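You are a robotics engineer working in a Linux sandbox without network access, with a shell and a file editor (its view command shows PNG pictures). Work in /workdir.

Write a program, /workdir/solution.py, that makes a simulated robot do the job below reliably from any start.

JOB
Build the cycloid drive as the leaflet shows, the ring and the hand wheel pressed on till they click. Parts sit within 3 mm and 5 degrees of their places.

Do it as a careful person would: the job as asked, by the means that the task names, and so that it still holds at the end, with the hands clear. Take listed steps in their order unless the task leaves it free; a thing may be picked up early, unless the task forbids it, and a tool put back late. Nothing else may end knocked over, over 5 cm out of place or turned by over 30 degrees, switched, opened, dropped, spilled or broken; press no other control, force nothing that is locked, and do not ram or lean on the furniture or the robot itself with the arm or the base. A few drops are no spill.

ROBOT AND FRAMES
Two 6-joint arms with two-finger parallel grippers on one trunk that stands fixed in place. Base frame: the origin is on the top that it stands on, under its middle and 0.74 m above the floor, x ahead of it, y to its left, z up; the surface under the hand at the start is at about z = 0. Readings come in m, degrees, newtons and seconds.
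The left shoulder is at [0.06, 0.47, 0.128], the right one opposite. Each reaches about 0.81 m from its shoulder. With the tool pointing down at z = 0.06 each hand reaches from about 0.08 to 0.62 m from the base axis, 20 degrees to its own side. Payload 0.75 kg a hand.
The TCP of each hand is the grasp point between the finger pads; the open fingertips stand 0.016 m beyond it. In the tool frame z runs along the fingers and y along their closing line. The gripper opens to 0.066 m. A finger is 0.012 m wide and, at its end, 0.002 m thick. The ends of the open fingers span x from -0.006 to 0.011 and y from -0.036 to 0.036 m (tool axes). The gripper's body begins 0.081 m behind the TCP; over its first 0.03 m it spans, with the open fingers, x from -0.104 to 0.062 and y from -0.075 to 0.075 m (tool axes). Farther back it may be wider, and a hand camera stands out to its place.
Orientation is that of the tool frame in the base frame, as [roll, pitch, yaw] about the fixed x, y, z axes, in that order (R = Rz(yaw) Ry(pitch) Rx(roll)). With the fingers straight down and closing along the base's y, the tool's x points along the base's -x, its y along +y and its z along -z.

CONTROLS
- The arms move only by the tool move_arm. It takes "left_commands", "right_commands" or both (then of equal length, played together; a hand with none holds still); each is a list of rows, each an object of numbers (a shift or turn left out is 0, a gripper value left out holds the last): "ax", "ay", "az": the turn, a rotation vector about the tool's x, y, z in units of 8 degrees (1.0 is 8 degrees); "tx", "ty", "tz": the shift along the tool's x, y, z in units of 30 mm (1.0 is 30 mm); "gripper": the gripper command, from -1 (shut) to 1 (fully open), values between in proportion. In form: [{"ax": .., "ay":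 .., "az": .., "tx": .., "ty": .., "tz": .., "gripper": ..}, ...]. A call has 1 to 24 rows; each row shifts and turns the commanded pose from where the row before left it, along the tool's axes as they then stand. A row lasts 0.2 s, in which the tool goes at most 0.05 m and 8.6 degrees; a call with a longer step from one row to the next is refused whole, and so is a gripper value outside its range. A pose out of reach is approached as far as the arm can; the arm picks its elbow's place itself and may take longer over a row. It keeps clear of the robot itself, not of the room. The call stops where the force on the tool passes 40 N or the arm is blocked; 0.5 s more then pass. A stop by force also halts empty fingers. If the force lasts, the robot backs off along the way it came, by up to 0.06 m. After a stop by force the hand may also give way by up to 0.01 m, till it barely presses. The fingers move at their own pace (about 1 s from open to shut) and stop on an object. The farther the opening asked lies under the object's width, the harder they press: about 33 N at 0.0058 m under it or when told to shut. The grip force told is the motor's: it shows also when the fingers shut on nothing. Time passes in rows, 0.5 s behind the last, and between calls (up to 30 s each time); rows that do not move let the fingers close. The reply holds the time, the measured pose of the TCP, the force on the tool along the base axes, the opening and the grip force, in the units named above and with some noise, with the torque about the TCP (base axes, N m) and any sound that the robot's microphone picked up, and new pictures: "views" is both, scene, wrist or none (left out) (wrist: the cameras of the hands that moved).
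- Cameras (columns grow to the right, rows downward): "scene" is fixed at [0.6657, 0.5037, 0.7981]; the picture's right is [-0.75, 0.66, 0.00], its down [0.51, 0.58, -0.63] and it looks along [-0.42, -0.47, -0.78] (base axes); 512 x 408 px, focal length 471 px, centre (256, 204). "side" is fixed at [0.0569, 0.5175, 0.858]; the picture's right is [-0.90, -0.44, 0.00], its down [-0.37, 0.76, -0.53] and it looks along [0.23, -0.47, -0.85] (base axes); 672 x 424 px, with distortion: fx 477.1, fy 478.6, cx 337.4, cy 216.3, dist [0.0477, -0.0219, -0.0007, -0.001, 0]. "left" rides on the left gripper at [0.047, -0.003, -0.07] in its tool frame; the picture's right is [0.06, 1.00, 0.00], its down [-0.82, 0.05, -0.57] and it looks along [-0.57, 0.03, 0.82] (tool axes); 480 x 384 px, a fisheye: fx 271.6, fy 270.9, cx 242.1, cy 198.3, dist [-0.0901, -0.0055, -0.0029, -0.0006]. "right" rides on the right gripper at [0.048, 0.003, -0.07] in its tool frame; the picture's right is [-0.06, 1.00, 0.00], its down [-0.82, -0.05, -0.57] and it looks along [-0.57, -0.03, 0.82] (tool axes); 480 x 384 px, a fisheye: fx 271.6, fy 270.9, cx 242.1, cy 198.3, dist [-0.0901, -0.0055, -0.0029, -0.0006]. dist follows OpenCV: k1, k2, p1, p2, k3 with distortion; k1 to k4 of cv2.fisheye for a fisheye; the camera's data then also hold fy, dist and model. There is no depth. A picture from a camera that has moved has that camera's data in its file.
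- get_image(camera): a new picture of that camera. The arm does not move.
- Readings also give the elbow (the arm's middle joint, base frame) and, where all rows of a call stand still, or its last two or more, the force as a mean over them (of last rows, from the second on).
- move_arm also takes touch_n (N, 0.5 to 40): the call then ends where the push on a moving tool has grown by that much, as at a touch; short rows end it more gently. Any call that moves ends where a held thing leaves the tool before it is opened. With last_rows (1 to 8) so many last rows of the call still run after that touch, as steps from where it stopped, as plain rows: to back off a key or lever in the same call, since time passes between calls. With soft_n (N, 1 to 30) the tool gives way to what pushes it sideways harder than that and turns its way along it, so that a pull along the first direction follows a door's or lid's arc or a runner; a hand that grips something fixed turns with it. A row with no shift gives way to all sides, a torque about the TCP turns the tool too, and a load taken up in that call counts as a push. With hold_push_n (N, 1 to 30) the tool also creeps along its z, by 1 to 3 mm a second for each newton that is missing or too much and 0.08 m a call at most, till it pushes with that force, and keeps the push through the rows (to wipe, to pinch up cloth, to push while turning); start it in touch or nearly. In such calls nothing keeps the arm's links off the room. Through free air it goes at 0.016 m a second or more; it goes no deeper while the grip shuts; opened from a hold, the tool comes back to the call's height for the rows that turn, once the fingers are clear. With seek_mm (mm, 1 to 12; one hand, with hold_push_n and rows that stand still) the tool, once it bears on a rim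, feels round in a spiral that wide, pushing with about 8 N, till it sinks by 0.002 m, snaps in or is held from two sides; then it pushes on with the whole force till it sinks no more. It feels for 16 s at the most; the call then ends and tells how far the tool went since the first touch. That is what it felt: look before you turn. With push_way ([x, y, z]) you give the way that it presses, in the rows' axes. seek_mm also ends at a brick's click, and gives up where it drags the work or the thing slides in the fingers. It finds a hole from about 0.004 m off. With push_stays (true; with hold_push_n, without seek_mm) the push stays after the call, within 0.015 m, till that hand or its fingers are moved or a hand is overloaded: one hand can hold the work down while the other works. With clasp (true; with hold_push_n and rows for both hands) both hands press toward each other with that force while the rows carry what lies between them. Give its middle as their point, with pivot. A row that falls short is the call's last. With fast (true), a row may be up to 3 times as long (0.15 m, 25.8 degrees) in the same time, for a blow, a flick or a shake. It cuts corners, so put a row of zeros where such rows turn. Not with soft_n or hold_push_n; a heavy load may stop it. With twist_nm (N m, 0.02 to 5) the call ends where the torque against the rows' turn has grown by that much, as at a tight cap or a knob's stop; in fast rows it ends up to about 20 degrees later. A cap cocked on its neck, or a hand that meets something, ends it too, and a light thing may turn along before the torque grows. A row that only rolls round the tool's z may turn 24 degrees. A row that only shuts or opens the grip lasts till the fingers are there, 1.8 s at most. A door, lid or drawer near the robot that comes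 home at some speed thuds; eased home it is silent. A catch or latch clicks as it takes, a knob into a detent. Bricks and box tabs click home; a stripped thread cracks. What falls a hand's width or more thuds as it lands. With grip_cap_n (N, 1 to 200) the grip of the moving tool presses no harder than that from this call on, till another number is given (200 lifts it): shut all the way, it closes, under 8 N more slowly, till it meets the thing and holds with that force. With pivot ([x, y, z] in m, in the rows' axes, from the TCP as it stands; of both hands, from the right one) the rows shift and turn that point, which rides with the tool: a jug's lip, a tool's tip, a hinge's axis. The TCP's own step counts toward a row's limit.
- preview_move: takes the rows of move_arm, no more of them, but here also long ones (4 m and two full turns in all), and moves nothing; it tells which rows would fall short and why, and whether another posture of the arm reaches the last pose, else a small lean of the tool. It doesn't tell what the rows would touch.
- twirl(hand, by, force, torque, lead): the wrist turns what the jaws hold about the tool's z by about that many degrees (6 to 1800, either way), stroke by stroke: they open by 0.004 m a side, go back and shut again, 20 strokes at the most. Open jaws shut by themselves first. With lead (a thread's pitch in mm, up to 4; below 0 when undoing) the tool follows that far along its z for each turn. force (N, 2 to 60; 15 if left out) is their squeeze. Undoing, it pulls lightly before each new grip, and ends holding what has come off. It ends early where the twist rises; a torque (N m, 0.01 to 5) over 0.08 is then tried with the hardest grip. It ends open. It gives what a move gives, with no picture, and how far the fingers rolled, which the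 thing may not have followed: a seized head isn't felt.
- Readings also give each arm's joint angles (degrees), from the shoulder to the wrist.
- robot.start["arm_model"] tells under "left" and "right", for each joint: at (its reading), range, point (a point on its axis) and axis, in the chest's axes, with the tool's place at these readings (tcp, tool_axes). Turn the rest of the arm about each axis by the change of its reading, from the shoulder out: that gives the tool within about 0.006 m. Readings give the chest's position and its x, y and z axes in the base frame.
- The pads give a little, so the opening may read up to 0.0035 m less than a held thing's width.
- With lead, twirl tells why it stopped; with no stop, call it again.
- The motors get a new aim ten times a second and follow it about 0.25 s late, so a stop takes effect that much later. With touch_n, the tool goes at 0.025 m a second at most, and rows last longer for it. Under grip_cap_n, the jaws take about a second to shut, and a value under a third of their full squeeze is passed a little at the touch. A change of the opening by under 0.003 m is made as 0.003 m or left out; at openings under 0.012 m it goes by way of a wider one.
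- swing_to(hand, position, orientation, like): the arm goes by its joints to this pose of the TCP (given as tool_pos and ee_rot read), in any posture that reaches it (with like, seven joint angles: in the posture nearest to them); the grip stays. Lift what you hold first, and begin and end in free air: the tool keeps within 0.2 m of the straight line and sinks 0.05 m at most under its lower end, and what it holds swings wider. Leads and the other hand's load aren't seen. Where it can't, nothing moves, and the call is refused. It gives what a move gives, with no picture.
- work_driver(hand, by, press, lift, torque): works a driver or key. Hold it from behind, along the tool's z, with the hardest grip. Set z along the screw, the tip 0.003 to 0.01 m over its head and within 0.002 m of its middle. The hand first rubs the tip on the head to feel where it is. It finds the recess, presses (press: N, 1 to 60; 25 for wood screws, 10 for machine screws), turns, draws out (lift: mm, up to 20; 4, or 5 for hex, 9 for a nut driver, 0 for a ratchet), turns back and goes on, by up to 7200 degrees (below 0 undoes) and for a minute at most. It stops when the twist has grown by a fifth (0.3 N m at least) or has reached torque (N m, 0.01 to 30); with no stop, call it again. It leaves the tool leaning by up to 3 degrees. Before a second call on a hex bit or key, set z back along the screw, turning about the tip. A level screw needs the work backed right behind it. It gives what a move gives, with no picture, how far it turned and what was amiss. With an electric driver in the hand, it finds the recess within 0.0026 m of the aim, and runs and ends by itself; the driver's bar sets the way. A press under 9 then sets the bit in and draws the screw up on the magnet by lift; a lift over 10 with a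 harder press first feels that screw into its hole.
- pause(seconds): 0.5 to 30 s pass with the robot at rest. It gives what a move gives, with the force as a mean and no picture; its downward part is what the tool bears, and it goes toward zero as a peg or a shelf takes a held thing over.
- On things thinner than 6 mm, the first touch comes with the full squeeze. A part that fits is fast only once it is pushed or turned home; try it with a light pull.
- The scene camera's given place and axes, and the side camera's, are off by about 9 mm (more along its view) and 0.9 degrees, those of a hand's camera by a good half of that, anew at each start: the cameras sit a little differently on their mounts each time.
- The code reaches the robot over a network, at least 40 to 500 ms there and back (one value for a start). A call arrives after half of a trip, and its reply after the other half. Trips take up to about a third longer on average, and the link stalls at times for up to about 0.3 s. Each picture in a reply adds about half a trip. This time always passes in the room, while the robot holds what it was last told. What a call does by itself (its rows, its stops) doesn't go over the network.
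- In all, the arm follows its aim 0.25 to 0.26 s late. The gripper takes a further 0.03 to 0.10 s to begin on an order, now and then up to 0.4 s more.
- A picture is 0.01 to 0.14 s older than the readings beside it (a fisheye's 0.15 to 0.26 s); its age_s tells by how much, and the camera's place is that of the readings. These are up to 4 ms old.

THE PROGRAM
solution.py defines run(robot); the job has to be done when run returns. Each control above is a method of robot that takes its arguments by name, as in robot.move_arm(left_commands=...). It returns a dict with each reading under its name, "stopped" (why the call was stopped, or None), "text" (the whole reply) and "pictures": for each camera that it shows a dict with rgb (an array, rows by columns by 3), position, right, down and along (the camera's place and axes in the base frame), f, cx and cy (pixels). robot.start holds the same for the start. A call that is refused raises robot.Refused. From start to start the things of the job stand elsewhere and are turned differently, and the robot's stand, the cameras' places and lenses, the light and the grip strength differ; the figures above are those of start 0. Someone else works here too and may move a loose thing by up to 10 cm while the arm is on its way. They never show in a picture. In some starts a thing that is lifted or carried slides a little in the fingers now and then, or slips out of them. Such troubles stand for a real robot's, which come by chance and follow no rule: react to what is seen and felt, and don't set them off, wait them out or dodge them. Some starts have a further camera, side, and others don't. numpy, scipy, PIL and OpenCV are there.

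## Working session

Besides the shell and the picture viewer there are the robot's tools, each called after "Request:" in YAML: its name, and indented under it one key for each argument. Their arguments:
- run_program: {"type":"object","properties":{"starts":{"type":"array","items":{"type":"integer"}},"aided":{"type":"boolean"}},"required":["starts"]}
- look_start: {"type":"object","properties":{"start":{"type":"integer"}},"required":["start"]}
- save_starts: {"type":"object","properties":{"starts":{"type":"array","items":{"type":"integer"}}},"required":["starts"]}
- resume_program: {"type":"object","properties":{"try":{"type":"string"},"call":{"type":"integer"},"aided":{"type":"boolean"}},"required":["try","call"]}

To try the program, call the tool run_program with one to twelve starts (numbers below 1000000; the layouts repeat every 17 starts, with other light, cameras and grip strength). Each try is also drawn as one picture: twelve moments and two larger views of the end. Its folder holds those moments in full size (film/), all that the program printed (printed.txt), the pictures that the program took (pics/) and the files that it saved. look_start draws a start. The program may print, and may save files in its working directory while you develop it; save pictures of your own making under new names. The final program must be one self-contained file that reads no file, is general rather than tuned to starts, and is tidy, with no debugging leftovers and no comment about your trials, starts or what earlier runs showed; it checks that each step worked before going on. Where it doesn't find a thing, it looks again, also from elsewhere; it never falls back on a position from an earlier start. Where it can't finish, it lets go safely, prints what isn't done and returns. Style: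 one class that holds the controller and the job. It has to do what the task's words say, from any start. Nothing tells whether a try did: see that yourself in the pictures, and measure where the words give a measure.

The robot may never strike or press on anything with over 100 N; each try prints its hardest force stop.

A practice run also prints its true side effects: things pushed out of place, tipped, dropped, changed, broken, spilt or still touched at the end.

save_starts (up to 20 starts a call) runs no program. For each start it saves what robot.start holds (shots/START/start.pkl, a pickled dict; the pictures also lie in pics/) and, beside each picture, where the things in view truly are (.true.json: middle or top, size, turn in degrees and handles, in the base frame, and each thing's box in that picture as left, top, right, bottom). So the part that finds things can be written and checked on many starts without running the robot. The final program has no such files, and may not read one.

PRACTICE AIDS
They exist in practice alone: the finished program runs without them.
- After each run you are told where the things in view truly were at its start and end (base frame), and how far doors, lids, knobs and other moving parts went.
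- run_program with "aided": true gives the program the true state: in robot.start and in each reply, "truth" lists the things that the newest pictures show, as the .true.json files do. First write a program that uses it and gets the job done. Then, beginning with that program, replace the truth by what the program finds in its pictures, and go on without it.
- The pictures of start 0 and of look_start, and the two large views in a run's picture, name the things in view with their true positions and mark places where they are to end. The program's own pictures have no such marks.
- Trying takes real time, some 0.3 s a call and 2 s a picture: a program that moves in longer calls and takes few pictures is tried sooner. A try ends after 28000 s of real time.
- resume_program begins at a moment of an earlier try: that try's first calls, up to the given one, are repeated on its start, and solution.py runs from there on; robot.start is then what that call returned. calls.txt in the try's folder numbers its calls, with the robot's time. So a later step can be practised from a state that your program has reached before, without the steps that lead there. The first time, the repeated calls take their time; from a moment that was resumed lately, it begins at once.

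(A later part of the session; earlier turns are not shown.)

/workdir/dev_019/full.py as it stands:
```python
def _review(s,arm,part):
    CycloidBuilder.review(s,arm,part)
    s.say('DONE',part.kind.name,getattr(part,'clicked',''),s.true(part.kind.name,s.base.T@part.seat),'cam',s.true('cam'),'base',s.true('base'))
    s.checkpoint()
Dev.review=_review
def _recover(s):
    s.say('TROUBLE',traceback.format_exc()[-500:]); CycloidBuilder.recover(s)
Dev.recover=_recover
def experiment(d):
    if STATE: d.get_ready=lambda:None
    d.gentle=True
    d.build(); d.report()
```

```bash
cd /workdir; cat dev/hooks.py dev/drops.py dev/full.py dev/build.py dev/lg.sh dev/sf.py; ls runs | tail -12; ls runs/021_start129 | head -30
```

```text
# ================= dev only
import pickle, time, traceback, base64, zlib
np.set_printoptions(precision=2, suppress=True, linewidth=200)
NAMES={'drive base':'base','roller':'roller','eccentric cam':'cam','cam bearing':'bearing','lobed disc':'disc','output flange':'flange','pin ring':'ring','hand wheel':'wheel'}
LOG=open('log.txt','w'); VIEWS=[]; FITS=[]; MOVES=[]; EXAMS=[]
def log(*a): print(*a,file=LOG,flush=True)
def show(T): return '%s yaw %.1f tilt %.1f'%((T[:3,3]*1e3).round(1),yaw_of(T)/DEG,tilt_of(T)/DEG)
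_fit=fit_pose
def fit_pose(view,outline,guess,cov,spans):
    f=_fit(view,outline,guess,cov,spans)
    if f is not None: f.guess=guess; f.cov=cov
    return f
class Counting:
    def __init__(s,robot): s.robot=robot; s.start=robot.start; s.Refused=robot.Refused; s.n=0; s.truth={}; s.t=0
    def __getattr__(s,name):
        def call(**kw):
            s.n+=1; r=getattr(s.robot,name)(**kw); s.t=r.get("time_s",s.t); s.last=r if "left_force" in r else s.last
            if r.get('truth'): s.truth=r['truth']
            if r.get('stopped'): log('  STOPPED',s.n,r['stopped'])
            for l in r['text'].split('\n'):
                if l and not l.startswith(('time_s','left_','right_','chest ','truth')) and 'joints allow' not in l: log('  TEXT',s.n,l[:240])
            return r
        return call
class Dev(CycloidBuilder):
    def __init__(s,robot):
        if STATE: s.robot=Counting(robot); s.clicked=s.upset=s.base_lost=False; s.ready=True; s.surveys=2; s.rests=[]
        else: super().__init__(Counting(robot))
        s.t0=time.time()
    def say(s,*a): log('[%d %.0fs]'%(s.robot.n,s.robot.t),*a)
    def true(s,name,T=None):
        c=[t for t in s.robot.truth if NAMES.get(t['name'])==name]
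        if not c: return ''
        t=min(c,key=lambda t:0 if T is None else np.linalg.norm(np.array(t['centre'][:2])-T[:2,3]))
        return 'TRUE %s yaw %s tilt %s'%(np.array([*t['centre'][:2],t['foot_top_z'][0]])*1e3,t['yaw'],t['tilt'])
    def look(s,arm):
        v=super().look(arm); v.id=len(VIEWS); s.last_view=v
        VIEWS.append(dict(rgb=cv2.imencode('.png',v.rgb.astype(np.uint8))[1],f=v.f,c=v.c,dist=v.dist,hand=v.hand,q=v.q,gap=v.gap,T=v.T,mount=v.mount,call=s.robot.n,truth=s.robot.truth))
        return v
    def record(s,view,thing,fit,tag):
        if fit is None: s.say('  fit',tag,thing.kind.name,'v%d'%view.id,None); return
        FITS.append(dict(view=view.id,name=thing.kind.name,tag=tag,T=fit.T,edges=fit.edges.astype(np.float32),good=fit.good,guess=fit.guess,cov=fit.cov))
        s.say('  fit#%d'%(len(FITS)-1),tag,thing.kind.name,'v%d'%view.id,'%.2f/%d'%(fit.share,len(fit.good)),'d',untwist(inv(fit.guess)@fit.T)/np.repeat([MM,DEG],3),show(view.T@fit.T),s.true(thing.kind.name,view.T@fit.T))
    def accept(s,view,thing,fit,mark):
        s.record(view,thing,fit,'acc'); return super().accept(view,thing,fit,mark)
    def drive(s,arm,goals,*a,**k):
        q0=arm.q; lead=arm.lead.copy()
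        try: return super().drive(arm,goals,*a,**k)
        finally: MOVES.append((s.robot.n,arm.name,q0,goals[-1],arm.q,lead+friction(arm.name,goals[-1]),k.get('free',True),s.robot.last[arm.name+'_force'],s.robot.last[arm.name+'_wrist_torque']))
    def settle(s,arm,T,point=TIP,*a,**k):
        n=s.robot.n; super().settle(arm,T,point,*a,**k)
        s.say('  settle True',s.robot.n-n,(carry(s.tool(arm),point)-carry(T,point))*1e3,untwist(s.tool(arm)@inv(T))[3:]/DEG)
    def accept_hold(s,view,fit):
        s.record(view,view.arm.held,fit,'held'); return super().accept_hold(view,fit)
    def spy(s,f,*a):
        global fit_pose
        old=fit_pose; got=[]
        def fit_pose(*a): got.append((a[0],old(*a))); return got[-1][1]
        try: return f(*a),got
        finally: fit_pose=old
    def inspect(s,view,part):
        T,got=s.spy(super().inspect,view,part)
        s.record(view,part,got[-1][1],'insp'); s.say('INSPECT',part.kind.name,None if T is None else show(T)); return T
    def calibrate_mount(s,arm):
        r,got=s.spy(super().calibrate_mount,arm); s.say('MOUNT',arm.name,'%.2f'%got[-1][1].share); return r
    def measure(s,view,thing):
        r,got=s.spy(super().measure,view,thing)
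        if thing.place=='fallen': s.record(view,thing,got[-1][1],'fall')
        return r
    def examine(s,kind,place):
        s.say('EXAMINE',kind.name,place*1e3,'from v%d'%len(VIEWS)); t0=time.process_time(); n=len(VIEWS)
        EXAMS.append(dict(kind=kind.name,place=place,first=n))
        t=super().examine(kind,place); EXAMS[-1].update(last=len(VIEWS),state=s.frozen())
        s.say('EXAMINED',None if t is None else (show(t.T),t.T[:3,2]),'cpu %.0f'%(time.process_time()-t0),[(x['centre'],x['tilt']) for x in s.robot.truth if NAMES.get(x['name'])==kind.name and np.hypot(*(np.array(x['centre'][:2])-place))<0.09]); return t
    def rescue(s,thing):
        p=super().rescue(thing); p.target=thing.T; return p
    def set_down(s,arm,wish=None):
        t=arm.held; s.say('SETDOWN',t.kind.name); super().set_down(arm,wish); s.peek(arm); s.say('SET',show(t.T),s.true(t.kind.name,t.T))
    def finish(s,part):
        super().finish(part)
        s.say('DONE',part.kind.name,s.clicked,s.true(part.kind.name,s.base.T@part.seat),'cam',s.true('cam'),'base',s.true('base')); s.checkpoint()
    def step(s,kind):
        try: super().step(kind)
        except Trouble as t: s.say('TROUBLE',t,'in',[f.name for f in traceback.extract_tb(t.__traceback__)][2:6]); raise
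    def free_hands(s):
        super().free_hands(); s.base and s.checkpoint()
    def pick(s,plan):
        s.say('PICK',plan.thing.kind.name,plan.arm.name,'cost %.1f'%plan.cost,show(plan.thing.T),'lean %.0f'%(180-tilt_of(plan.grasp)/DEG),'to',(plan.target[:3,3]*1e3).round())
        ok=super().pick(plan); s.say('picked',ok,plan.arm.gap); return ok
    def lower(s,arm,T,point,push,*a):
        h=super().lower(arm,T,point,push,*a)
        if arm.held and arm.held.kind in (FLANGE,WHEEL): s.peek(arm)
        s.say('  lower %s push %.0f:'%(arm.held.kind.name if arm.held else 'hand',push*1e3),about_z(arm.q[0]).T@(carry(s.tool(arm),point)-carry(T,point))*1e3,'F',s.robot.last[arm.name+'_force'],s.true('cam') if arm.held and arm.held.kind in (FLANGE,WHEEL) else ''); return h
    def peek(s,arm): s.robot.get_image(camera=arm.name)
    def cam_turn(s,cam):
        t=super().cam_turn(cam); s.say('CAMTURN %.1f'%(t/DEG),s.true('cam'),s.true('base')); return t
    def take_stock(s,views):
        super().take_stock(views); s.report(); s.checkpoint()
    def report(s):
        for a in s.arms: s.say(a.name,'off',s.terms[a.terms][:6]/DEG,'sag',s.terms[a.terms][6:12]/DEG,'mount',s.terms[a.terms][12:]/np.repeat([MM,DEG],3),'lead',(a.lead/DEG).T.ravel())
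        s.say('leaflet',show(s.leaflet),'base',show(s.base.T))
        s.say('loose',' '.join('%s(%.0f,%.0f,%.0f)'%(t.kind.name,*t.T[:3,3]*1e3) for t in s.loose))
    def frozen(s):
        things=[s.base]+s.loose+s.rests+s.built+[a.held for a in s.arms if a.held]
        for t in things: t.kind=t.kind.name
        blob=pickle.dumps({k:v for k,v in vars(s).items() if k not in('robot','drop','views','t0','last_view') and not callable(v)})
        for t in things: t.kind=KINDS[t.kind]
        return blob
    def checkpoint(s):
        open('state_%d.pkl'%s.robot.n,'wb').write(s.frozen()); s.say('CHECKPOINT')
    def restore(s,blob):
        vars(s).update(pickle.loads(zlib.decompress(base64.b64decode(blob))))
        for t in [s.base]+s.loose+s.rests+s.built+[a.held for a in s.arms if a.held]: t.kind=KINDS[t.kind]
        for t in [s.base]+s.loose: t.place='table'
        for t in s.built: t.place='base'; t.checked=getattr(t,'checked',True)
        s.ready=True
        s.note(s.robot.start)
def run(robot):
    d=Dev(robot)
    try:
        if STATE: d.restore(STATE)
        experiment(d)
    except Exception: log(traceback.format_exc()); print(traceback.format_exc()[-600:])
    finally:
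        pickle.dump((VIEWS,FITS,MOVES),open('dev.pkl','wb')); pickle.dump(EXAMS,open('exams.pkl','wb')); print('calls',d.robot.n,'t',d.robot.t,'real',round(time.time()-d.t0),'cpu',round(time.process_time()))
CHANCE=dict(roller=0.3,cam=0.7,bearing=0.4,disc=0.5,flange=0.5,ring=0.5,wheel=0.5)
def experiment(d):
    rng=np.random.default_rng(int(abs(d.robot.start['left_tool_pos'][0]*1e4+d.robot.start['pictures']['left']['rgb'].sum()))); tried=set(); d.drop=None
    def insert(arm):
        key=(arm.held.kind.name,len(d.built))
        if key not in tried and rng.random()<CHANCE[key[0]]: d.drop=(arm,rng.random()*0.9)
        tried.add(key); Dev.insert(d,arm)
    def send(arm,rows,**k):
        if d.drop and d.drop[0] is arm and len(rows)>3:
            kind=arm.held.kind; i=int(d.drop[1]*(len(rows)-4)); rows[i]['gripper']=2*(kind.width+kind.play)*MM/FULL_GAP-1; d.drop=None
            r=Dev.send(d,arm,rows,**k); d.peek(arm); d.say('DROP',kind.name,'row',i,'of',len(rows)); return r
        return Dev.send(d,arm,rows,**k)
    d.insert=insert; d.send=send
    d.run(); d.report()
def experiment(d):
    d.run(); d.report()
import sys,zlib,base64,glob
src=''.join(open(f).read() for f in sorted(glob.glob('/workdir/dev/p[0-9]_*.py')))
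if len(sys.argv)>1:
    state=base64.b64encode(zlib.compress(open(sys.argv[2],'rb').read())).decode() if len(sys.argv)>2 else ''
    src+=open('/workdir/dev/hooks.py').read()+f'STATE={state!r}\n'+open(sys.argv[1]).read()
compile(src,'solution.py','exec'); open('/workdir/solution.py','w').write(src); print(len(src.split('\n')),'lines')
#!/bin/bash
# lg.sh run from_call to_call [grep -v pattern]
awk -v a=$2 -v b=$3 '/^\[/{n=substr($1,2)+0} n>=a&&n<=b' /workdir/runs/$1*/log.txt | grep -vE "${4:-^$}" | sed -E 's/  +/ /g; s/\[ /[/g; s/ yaw / y/g; s/ tilt / t/g; s/ [0-9]+s\]/]/' | cut -c1-${5:-170}
# show fits: run, filter expression on (i,f), scale, size, cols [, raw]
import sys; sys.path.insert(0,'dev')
from lib import *
V,F,M=load(sys.argv[1]); sc=float(sys.argv[3]); size=int(sys.argv[4]); ims=[]
for i,f in enumerate(F):
    if eval(sys.argv[2],dict(i=i,**f)):
        v=mkview(V[f['view']]); im=paint(v,None if len(sys.argv)>6 else f['edges'].astype(float),f['T'],f['good'],sc)
        im=crop(im,v,f['T'],sc,size,KINDS[f['name']].height*MM/2) if size else im
        im=cv2.rotate(im,cv2.ROTATE_180); cv2.putText(im,f"{i} {f['tag']} {f['good'].mean():.2f}",(3,14),0,.45,(0,255,255),1); ims.append(im)
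sheet(ims,int(sys.argv[5]))
019_start118
019_start121
019_start123
020_start121
021_start125
021_start126
021_start127
021_start128
021_start129
021_start130
021_start131
021_start132
calls.txt
dev.pkl
exams.pkl
film
film.png
log.txt
pics
printed.txt
solution.py
state_1039.pkl
state_139.pkl
state_170.pkl
state_202.pkl
state_231.pkl
state_254.pkl
state_600.pkl
state_712.pkl
state_745.pkl
state_779.pkl
state_804.pkl
state_95.pkl
```

```bash
cd /workdir; cat dev/p1_tools.py | sed -n 150,435p
```

```text
    """Maps an arm's 12 error terms (6 offsets, 6 for sag under its weight) to joint errors."""
    T, axes, pivots = chain(hand, q)
    levers = ((1, pivots[3] - pivots[1]), (2, pivots[3] - pivots[2]), (3, 0.1 * T[:3, 2]),
              (4, 0.1 * T[:3, 2]), (3, 0.1 * T[:3, 0]), (4, 0.1 * T[:3, 0]))
    sag = np.zeros((6, 6))
    for i, (joint, lever) in enumerate(levers):
        sag[joint, i] = axes[joint, 1] * lever[0] - axes[joint, 0] * lever[1]
    return np.hstack([np.eye(6), sag])


def friction(hand, q):
    """For each joint, the middle and half width of the range of command offsets that leave it at rest."""
    out = np.hypot(*(chain(hand, q)[2][3] - SHOULDER[hand])[:2])
    return np.c_[np.array([0, -2.85, -1.1, 0, 0, 0]) * out * DEG, DEAD_BAND + np.eye(6)[1] * 2 * (out - 0.35) * DEG]


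def read_pose(reply, hand):
    turn = Rotation.from_euler('xyz', reply[hand + '_ee_rot'], degrees=True)
    return pose(reply[hand + '_tool_pos'], turn.as_rotvec())


def row_between(A, B):
    step = untwist(inv(A) @ B) / np.repeat([30 * MM, 8 * DEG], 3)
    return dict(zip(('tx', 'ty', 'tz', 'ax', 'ay', 'az'), map(float, step)))


# ---------------------------------------------------------------- cameras

def view_of(picture):
    T = pose(picture['position'])
    T[:3, :3] = Rotation.from_matrix(np.array([picture['right'], picture['down'], picture['along']]).T).as_matrix()
    return Record(rgb=picture['rgb'].astype(np.float32), T=T, hand=None, colours=None,
                  f=np.array([picture['f'], picture.get('fy', picture['f'])]),
                  c=np.array([picture['cx'], picture['cy']]),
                  dist=np.array(picture.get('dist', np.zeros(5))), fisheye=picture.get('model') == 'fisheye')


def project(view, P):
    """Pixels of points given in the camera's frame."""
    k = view.dist
    if view.fisheye:
        r = np.maximum(np.hypot(P[..., 0], P[..., 1]), 1e-9)
        angle = np.minimum(np.arctan2(r, P[..., 2]), 1.3)
        s = angle * angle
        xy = P[..., :2] * (angle * (1 + s * (k[0] + s * (k[1] + s * (k[2] + s * k[3])))) / r)[..., None]
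    else:
        xy = P[..., :2] / np.maximum(P[..., 2:], 1e-3)
        x, y = xy[..., 0], xy[..., 1]
        s = np.minimum(x * x + y * y, 1.)
        gain = 1 + s * (k[0] + s * (k[1] + s * k[4]))
        xy = np.stack([x * gain + 2 * k[2] * x * y + k[3] * (s + 2 * x * x),
                       y * gain + k[2] * (s + 2 * y * y) + 2 * k[3] * x * y], -1)
    return xy * view.f + view.c


def in_picture(view, uv):
    inside = (uv > 3).all(-1) & (uv < np.array(view.rgb.shape[1::-1]) - 4).all(-1)
    return inside & (np.linalg.norm(uv - view.c, axis=-1) < 0.9 * view.f[0]) if view.fisheye else inside


def sample(image, uv, how=cv2.INTER_LINEAR):
    uv = np.asarray(uv, np.float32)
    return cv2.remap(image, uv[..., 0], uv[..., 1], how, borderMode=cv2.BORDER_REPLICATE)


def behind(planes, points, eye):
    """Which points a convex solid, given by its planes, hides from the eye."""
    at_point = points @ planes[:, :3].T + planes[:, 3]
    change = planes[:, :3] @ eye + planes[:, 3] - at_point
    crossing = -at_point / np.where(abs(change) < 1e-12, 1e-12, change)
    enters = np.where(change < 0, crossing, 0).max(-1).clip(0)
    leaves = np.where(change >= 0, crossing, 1).min(-1).clip(None, 1)
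    return enters < leaves


# ---------------------------------------------------------------- shapes

# Weights of red, green and blue that make a thing brighter than what lies round it.
LIGHT, DARK, WHITE = (.33, .34, .33), (-.33, -.34, -.33), (.5, -.2, .6)
RED, YELLOW, BLUE, GREEN = (.6, -1, .4), (.5, .2, -.7), (-.6, -.1, .7), (-.45, .9, -.45)


def circle(radius, x=0., y=0.):
    angles = np.linspace(0, TURN, int(np.clip(radius * 4, 16, 120)), endpoint=False)
    return np.c_[x + radius * np.cos(angles), y + radius * np.sin(angles)]


def round_of(count, radius, start=0.):
    return [(radius * np.cos(a), radius * np.sin(a)) for a in start + np.arange(count) * TURN / count]


def polygon(corners, step=3.):
    corners = np.array(corners, float)
    return np.vstack([np.linspace(a, b, max(1, int(np.linalg.norm(b - a) / step)), endpoint=False)
                      for a, b in zip(corners, np.roll(corners, -1, 0))])


def cycloid(pins, radius, roller, throw):
    t = np.linspace(0, TURN, 150, endpoint=False)
    lean = np.arctan2(np.sin((1 - pins) * t), radius / (throw * pins) - np.cos((1 - pins) * t))
    rim = radius * np.exp(1j * t) - roller * np.exp(1j * (t + lean)) - throw * np.exp(1j * pins * t)
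    return np.c_[rim.real, rim.imag]


def knob(lobes, radius, depth):
    t = np.linspace(0, TURN, 12 * lobes, endpoint=False)
    return (radius - depth * np.cos(lobes * t))[:, None] * np.c_[np.cos(t), np.sin(t)]


def spoke(angle, length, root, tip):
    """An arm that tapers from the half width root, 12 mm out, to a round end of radius tip."""
    side = np.linspace(12 - 1j * root, length - 1j * tip, 10, endpoint=False)
    rim = np.r_[side, length + tip * np.exp(1j * np.linspace(-np.pi / 2, np.pi / 2, 11)), side[::-1].conj()]
    rim = rim * np.exp(1j * angle)
    return np.c_[rim.real, rim.imag]


def prism(loops, foot, top, hue=None, edges='tcbv'):
    """A solid along z from an outline and its holes. Of its edges those named are looked for: the
    silhouette at t the top, b the foot and v the sides; the top's near rim, c by shade or s by hue;
    with o, only where no other solid of the shape lies behind them."""
    loops = [loops[0]] + [loop[::-1] for loop in loops[1:]]
    corner = loops[0].min(0) - 1
    plan = np.zeros(np.ceil((loops[0].max(0) + 1 - corner) * 5).astype(int)[::-1] + 1, np.uint8)
    cv2.fillPoly(plan, [np.round((loop - corner) * 80).astype(np.int32) for loop in loops], 1, shift=4)
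    along = np.vstack([np.roll(loop, -1, 0) - np.roll(loop, 1, 0) for loop in loops])
    along /= np.linalg.norm(along, axis=1)[:, None]
    zero = np.zeros(len(along))
    return Record(points=np.c_[np.vstack(loops) * MM, zero], along=np.c_[along, zero],
                  out=np.c_[along[:, 1], -along[:, 0], zero], rim=len(loops[0]), foot=foot * MM, top=top * MM,
                  plan=plan, corner=corner * MM, hue=hue, edges=edges if hue else '')


def covers(solid, xy):
    ij = np.round((xy - solid.corner) * 5000).astype(int)
    rows, columns = solid.plan.shape
    return solid.plan[ij[..., 1].clip(0, rows - 1), ij[..., 0].clip(0, columns - 1)] > 0


def inside(shape, points):
    """Which points lie in the shape or under it."""
    return np.any([covers(solid, points[:, :2]) & (points[:, 2] < solid.top) for solid in shape], 0)


def hidden(shape, points, eye):
    """Which points the shape hides from the eye."""
    hit = np.zeros(len(points), bool)
    way = (eye - points) / np.linalg.norm(eye - points, axis=1)[:, None]
    climb = np.copysign(abs(way[:, 2:]).clip(1e-6), way[:, 2:])
    for solid in shape:
        enters, leaves = np.sort(([solid.foot, solid.top] - points[:, 2:]) / climb).clip(0.35 * MM).T
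        steps = np.linspace(enters, np.minimum(leaves, enters + 0.05), 12)
        hit |= covers(solid, points[:, :2] + steps[..., None] * way[:, :2]).any(0) & (enters < leaves)
    return hit


def edges_of(shape, eye):
    """The shape's edges as the eye sees them: rows of point, direction, outward way and hue."""
    rows, up = [], np.array([0, 0, 1.])
    for solid in shape:
        facing = ((eye - solid.points) * solid.out).sum(1)
        near, over, under = facing > 0, eye[2] > solid.top, eye[2] < solid.foot
        endwise = up * (not over)
        own = [np.zeros((0, 12))]
        for edge, chosen, z, out, hue in (('t', near != over, solid.top, solid.out + endwise, solid.hue),
                                          ('c', near & over, solid.top, solid.out, LIGHT),
                                          ('s', near & over, solid.top, solid.out, solid.hue),
                                          ('b', near != under, solid.foot, solid.out - endwise, solid.hue)):
            if edge in solid.edges:
                own.append(np.c_[solid.points + z * up, solid.along, out, np.tile(hue, (len(near), 1))][chosen])
        if 'v' in solid.edges:
            here, then = facing[:solid.rim], np.roll(facing[:solid.rim], -1)
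            for i in np.nonzero(here * then < 0)[0]:
                share = here[i] / (here[i] - then[i])
                point = (1 - share) * solid.points[i] + share * solid.points[(i + 1) % solid.rim]
                own += [np.r_[point + z * up, up, solid.out[i], solid.hue][None]
                        for z in np.arange(solid.foot + 1.5 * MM, solid.top - MM, 1.5 * MM)]
        own = np.vstack(own)
        if 'o' in solid.edges:
            beside = own[:, :3] + 0.3 * MM * own[:, 6:9]
            backed = hidden([other for other in shape if other is not solid], beside, 2 * beside - eye)
            own = own[~backed | (((eye - own[:, :3]) * own[:, 6:9]).sum(1) > 5 * MM)]
        rows.append(own)
    rows = np.vstack(rows)
    return rows[~hidden(shape, rows[:, :3] + 0.4 * MM * rows[:, 6:9], eye)]


def finger_edges(gap):
    """The outline of both fingers in the tool frame, in rows like those of edges_of."""
    lines = (((-0.12, 0, 16), (-16.7, 4.54, -30), (-1, -1, 0), np.linspace(0.04, 1, 24)),
             ((9.73, 1.74, 16), (16.5, 16.45, -18), (1, 1, 1), np.linspace(0.04, 1, 24)),
             ((9.73, 0, 16), (-0.12, 0, 16), (0, -1, 1), np.linspace(0.15, 0.85, 6)))
    rows = []
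    for side, (start, end, out, shares) in product((-1, 1), lines):
        mirror, way = np.array([1, side, 1]), np.subtract(end, start)
        rows += [np.r_[((start + share * way) * MM + [0, gap / 2 - 0.09 * MM, 0]) * mirror,
                       way / np.linalg.norm(way) * mirror, out * mirror, DARK] for share in shares]
    return np.array(rows)


# One finger as two convex solids, with y counted outward from the face of its tip.
FINGER = [np.array(corners) * MM for corners in (
    [(-0.6, -0.3, 16.4), (10.2, -0.3, 16.4), (-0.6, 2.3, 16.4), (10.2, 2.3, 16.4), (17.5, 3, -18), (17.5, 17.5, -18),
     (-13, 17.5, -18), (-31, 7.5, -66), (-31, 34, -66), (17.5, 7.5, -66), (17.5, 34, -66)],
    [(x, y, z) for x in (-10, 18) for y, z in ((12, -18), (17.5, -18), (60, -52), (60, -81), (12, -81))])]
FINGER_PLANES = [np.unique(ConvexHull(corners).equations.round(7), axis=0) for corners in FINGER]


def behind_fingers(points, eye, gap):
    """Which points, given like the eye in the tool frame, the fingers hide."""
    hit = np.zeros(points.shape[:-1], bool)
    for side, planes in product((-1, 1), FINGER_PLANES):
        mirror, shift = np.array([1, side, 1]), np.array([0, gap / 2, 0])
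        hit |= behind(planes, points * mirror - shift, eye * mirror - shift)
    return hit


# ---------------------------------------------------------------- fitting a shape to a picture

def find_edges(view, edges, T, span):
    """For each edge point: where the picture has it, the direction across it and its contrast."""
    P, along, out, hue = np.hsplit(edges, 4)
    uv = project(view, carry(T, P))
    along = project(view, carry(T, P + 1e-4 * along)) - uv
    along /= np.linalg.norm(along, axis=1)[:, None] + 1e-12
    across = np.c_[along[:, 1], -along[:, 0]]
    across *= np.sign(((project(view, carry(T, P + 1e-4 * out)) - uv) * across).sum(1))[:, None]
    per_pixel = 2 if span < 6 else 1
    offsets = np.arange(-span - 2, span + 2.01, 1 / per_pixel)
    line = uv[:, None] + offsets[:, None] * across[:, None]
    profile = sum(sample(view.rgb, line + k * along[:, None], cv2.INTER_CUBIC) for k in (-1, 0, 1)) / 3
    profile = (profile * hue[:, None]).sum(2)
    slope = (profile[:, :-2 * per_pixel] - profile[:, 2 * per_pixel:]) / 2
    slope = np.maximum(slope, -0.5 * slope)     # shade can reverse an edge's contrast
    before, middle, after = slope[:, :-2], slope[:, 1:-1], slope[:, 2:]
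    offsets = offsets[per_pixel + 1:-per_pixel - 1]
    peaks = np.where((middle >= before) & (middle > after), middle, 0)
    best = np.arange(len(P)), (peaks * np.exp(-0.5 * (offsets / span) ** 2)).argmax(1)
    fraction = 0.5 * (before - after)[best] / np.minimum((before - 2 * middle + after)[best], -1e-6)
    return uv + across * (offsets[best[1]] + fraction.clip(-1, 1) / per_pixel)[:, None], across, peaks[best]


def fit_pose(view, outline, guess, covariance, spans):
    """Fits a thing's pose in the camera's frame to the edges that outline(pose) gives.

    Besides the pose it returns the share of edges found and what the picture alone says:
    a twist x of that pose costs |root @ x + rest|^2. A seventh unknown takes up blur's bias."""
    prior = np.zeros((7, 7))
    prior[:6, :6], prior[6, 6] = np.linalg.inv(covariance), 1 / 0.25 ** 2
    T, bias = guess, 0.
    for span in spans:
        edges = outline(T)
        if len(edges) < 14:
            return None
        found, across, contrast = find_edges(view, edges, T, span)
        scale = max(0.45, span / 5)
        for _ in range(4):
            P = carry(T, edges[:, :3])
            uv = project(view, P)
            miss = ((uv - found) * across).sum(1) + bias
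            pull = np.stack([((project(view, P + 1e-5 * axis) - uv) * across).sum(1) / 1e-5 for axis in T[:3, :3].T], 1)
            J = np.c_[pull, np.cross(edges[:, :3], pull), np.ones(len(P))]
            weight = (contrast > 3) * contrast / (contrast + 6) / (1 + (miss / scale) ** 2) / (1.3 * scale) ** 2
            H, g = J.T @ (weight[:, None] * J), J.T @ (weight * miss)
            step = -np.linalg.solve(H + prior, g + prior @ np.r_[untwist(inv(guess) @ T), bias])
            T, bias = T @ twist(step), bias + step[6]
    g = g + H @ step
    share = H[:6, 6] / (H[6, 6] + prior[6, 6])
    values, vectors = np.linalg.eigh(H[:6, :6] - np.outer(share, H[6, :6]))
    values = np.sqrt(values.clip(1e-3))
    good = (contrast > 3) & (abs(miss) < 1)
    return Record(T=T, edges=edges, good=good, share=good.mean(), root=values[:, None] * vectors.T,
                  rest=vectors.T @ (g[:6] - share * (g[6] + prior[6, 6] * bias)) / values)


def edge_scores(view, edges, T, shifts, blur):
    """How well the edges suit the picture under each of the shifts, given in the thing's frame."""
    _, across, _ = find_edges(view, edges, T, 1)
    image = cv2.GaussianBlur(view.rgb, (0, 0), blur)
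    uv = project(view, carry(T, edges[:, :3] + shifts[:, None]))
    step = sample(image, uv - 1.5 * blur * across) - sample(image, uv + 1.5 * blur * across)
    return np.tanh((step * edges[:, 9:]).sum(2) / 25).mean(1)


def lattice(*axes):
    return np.stack(np.meshgrid(*axes, indexing='ij'), -1).reshape(-1, len(axes))
```

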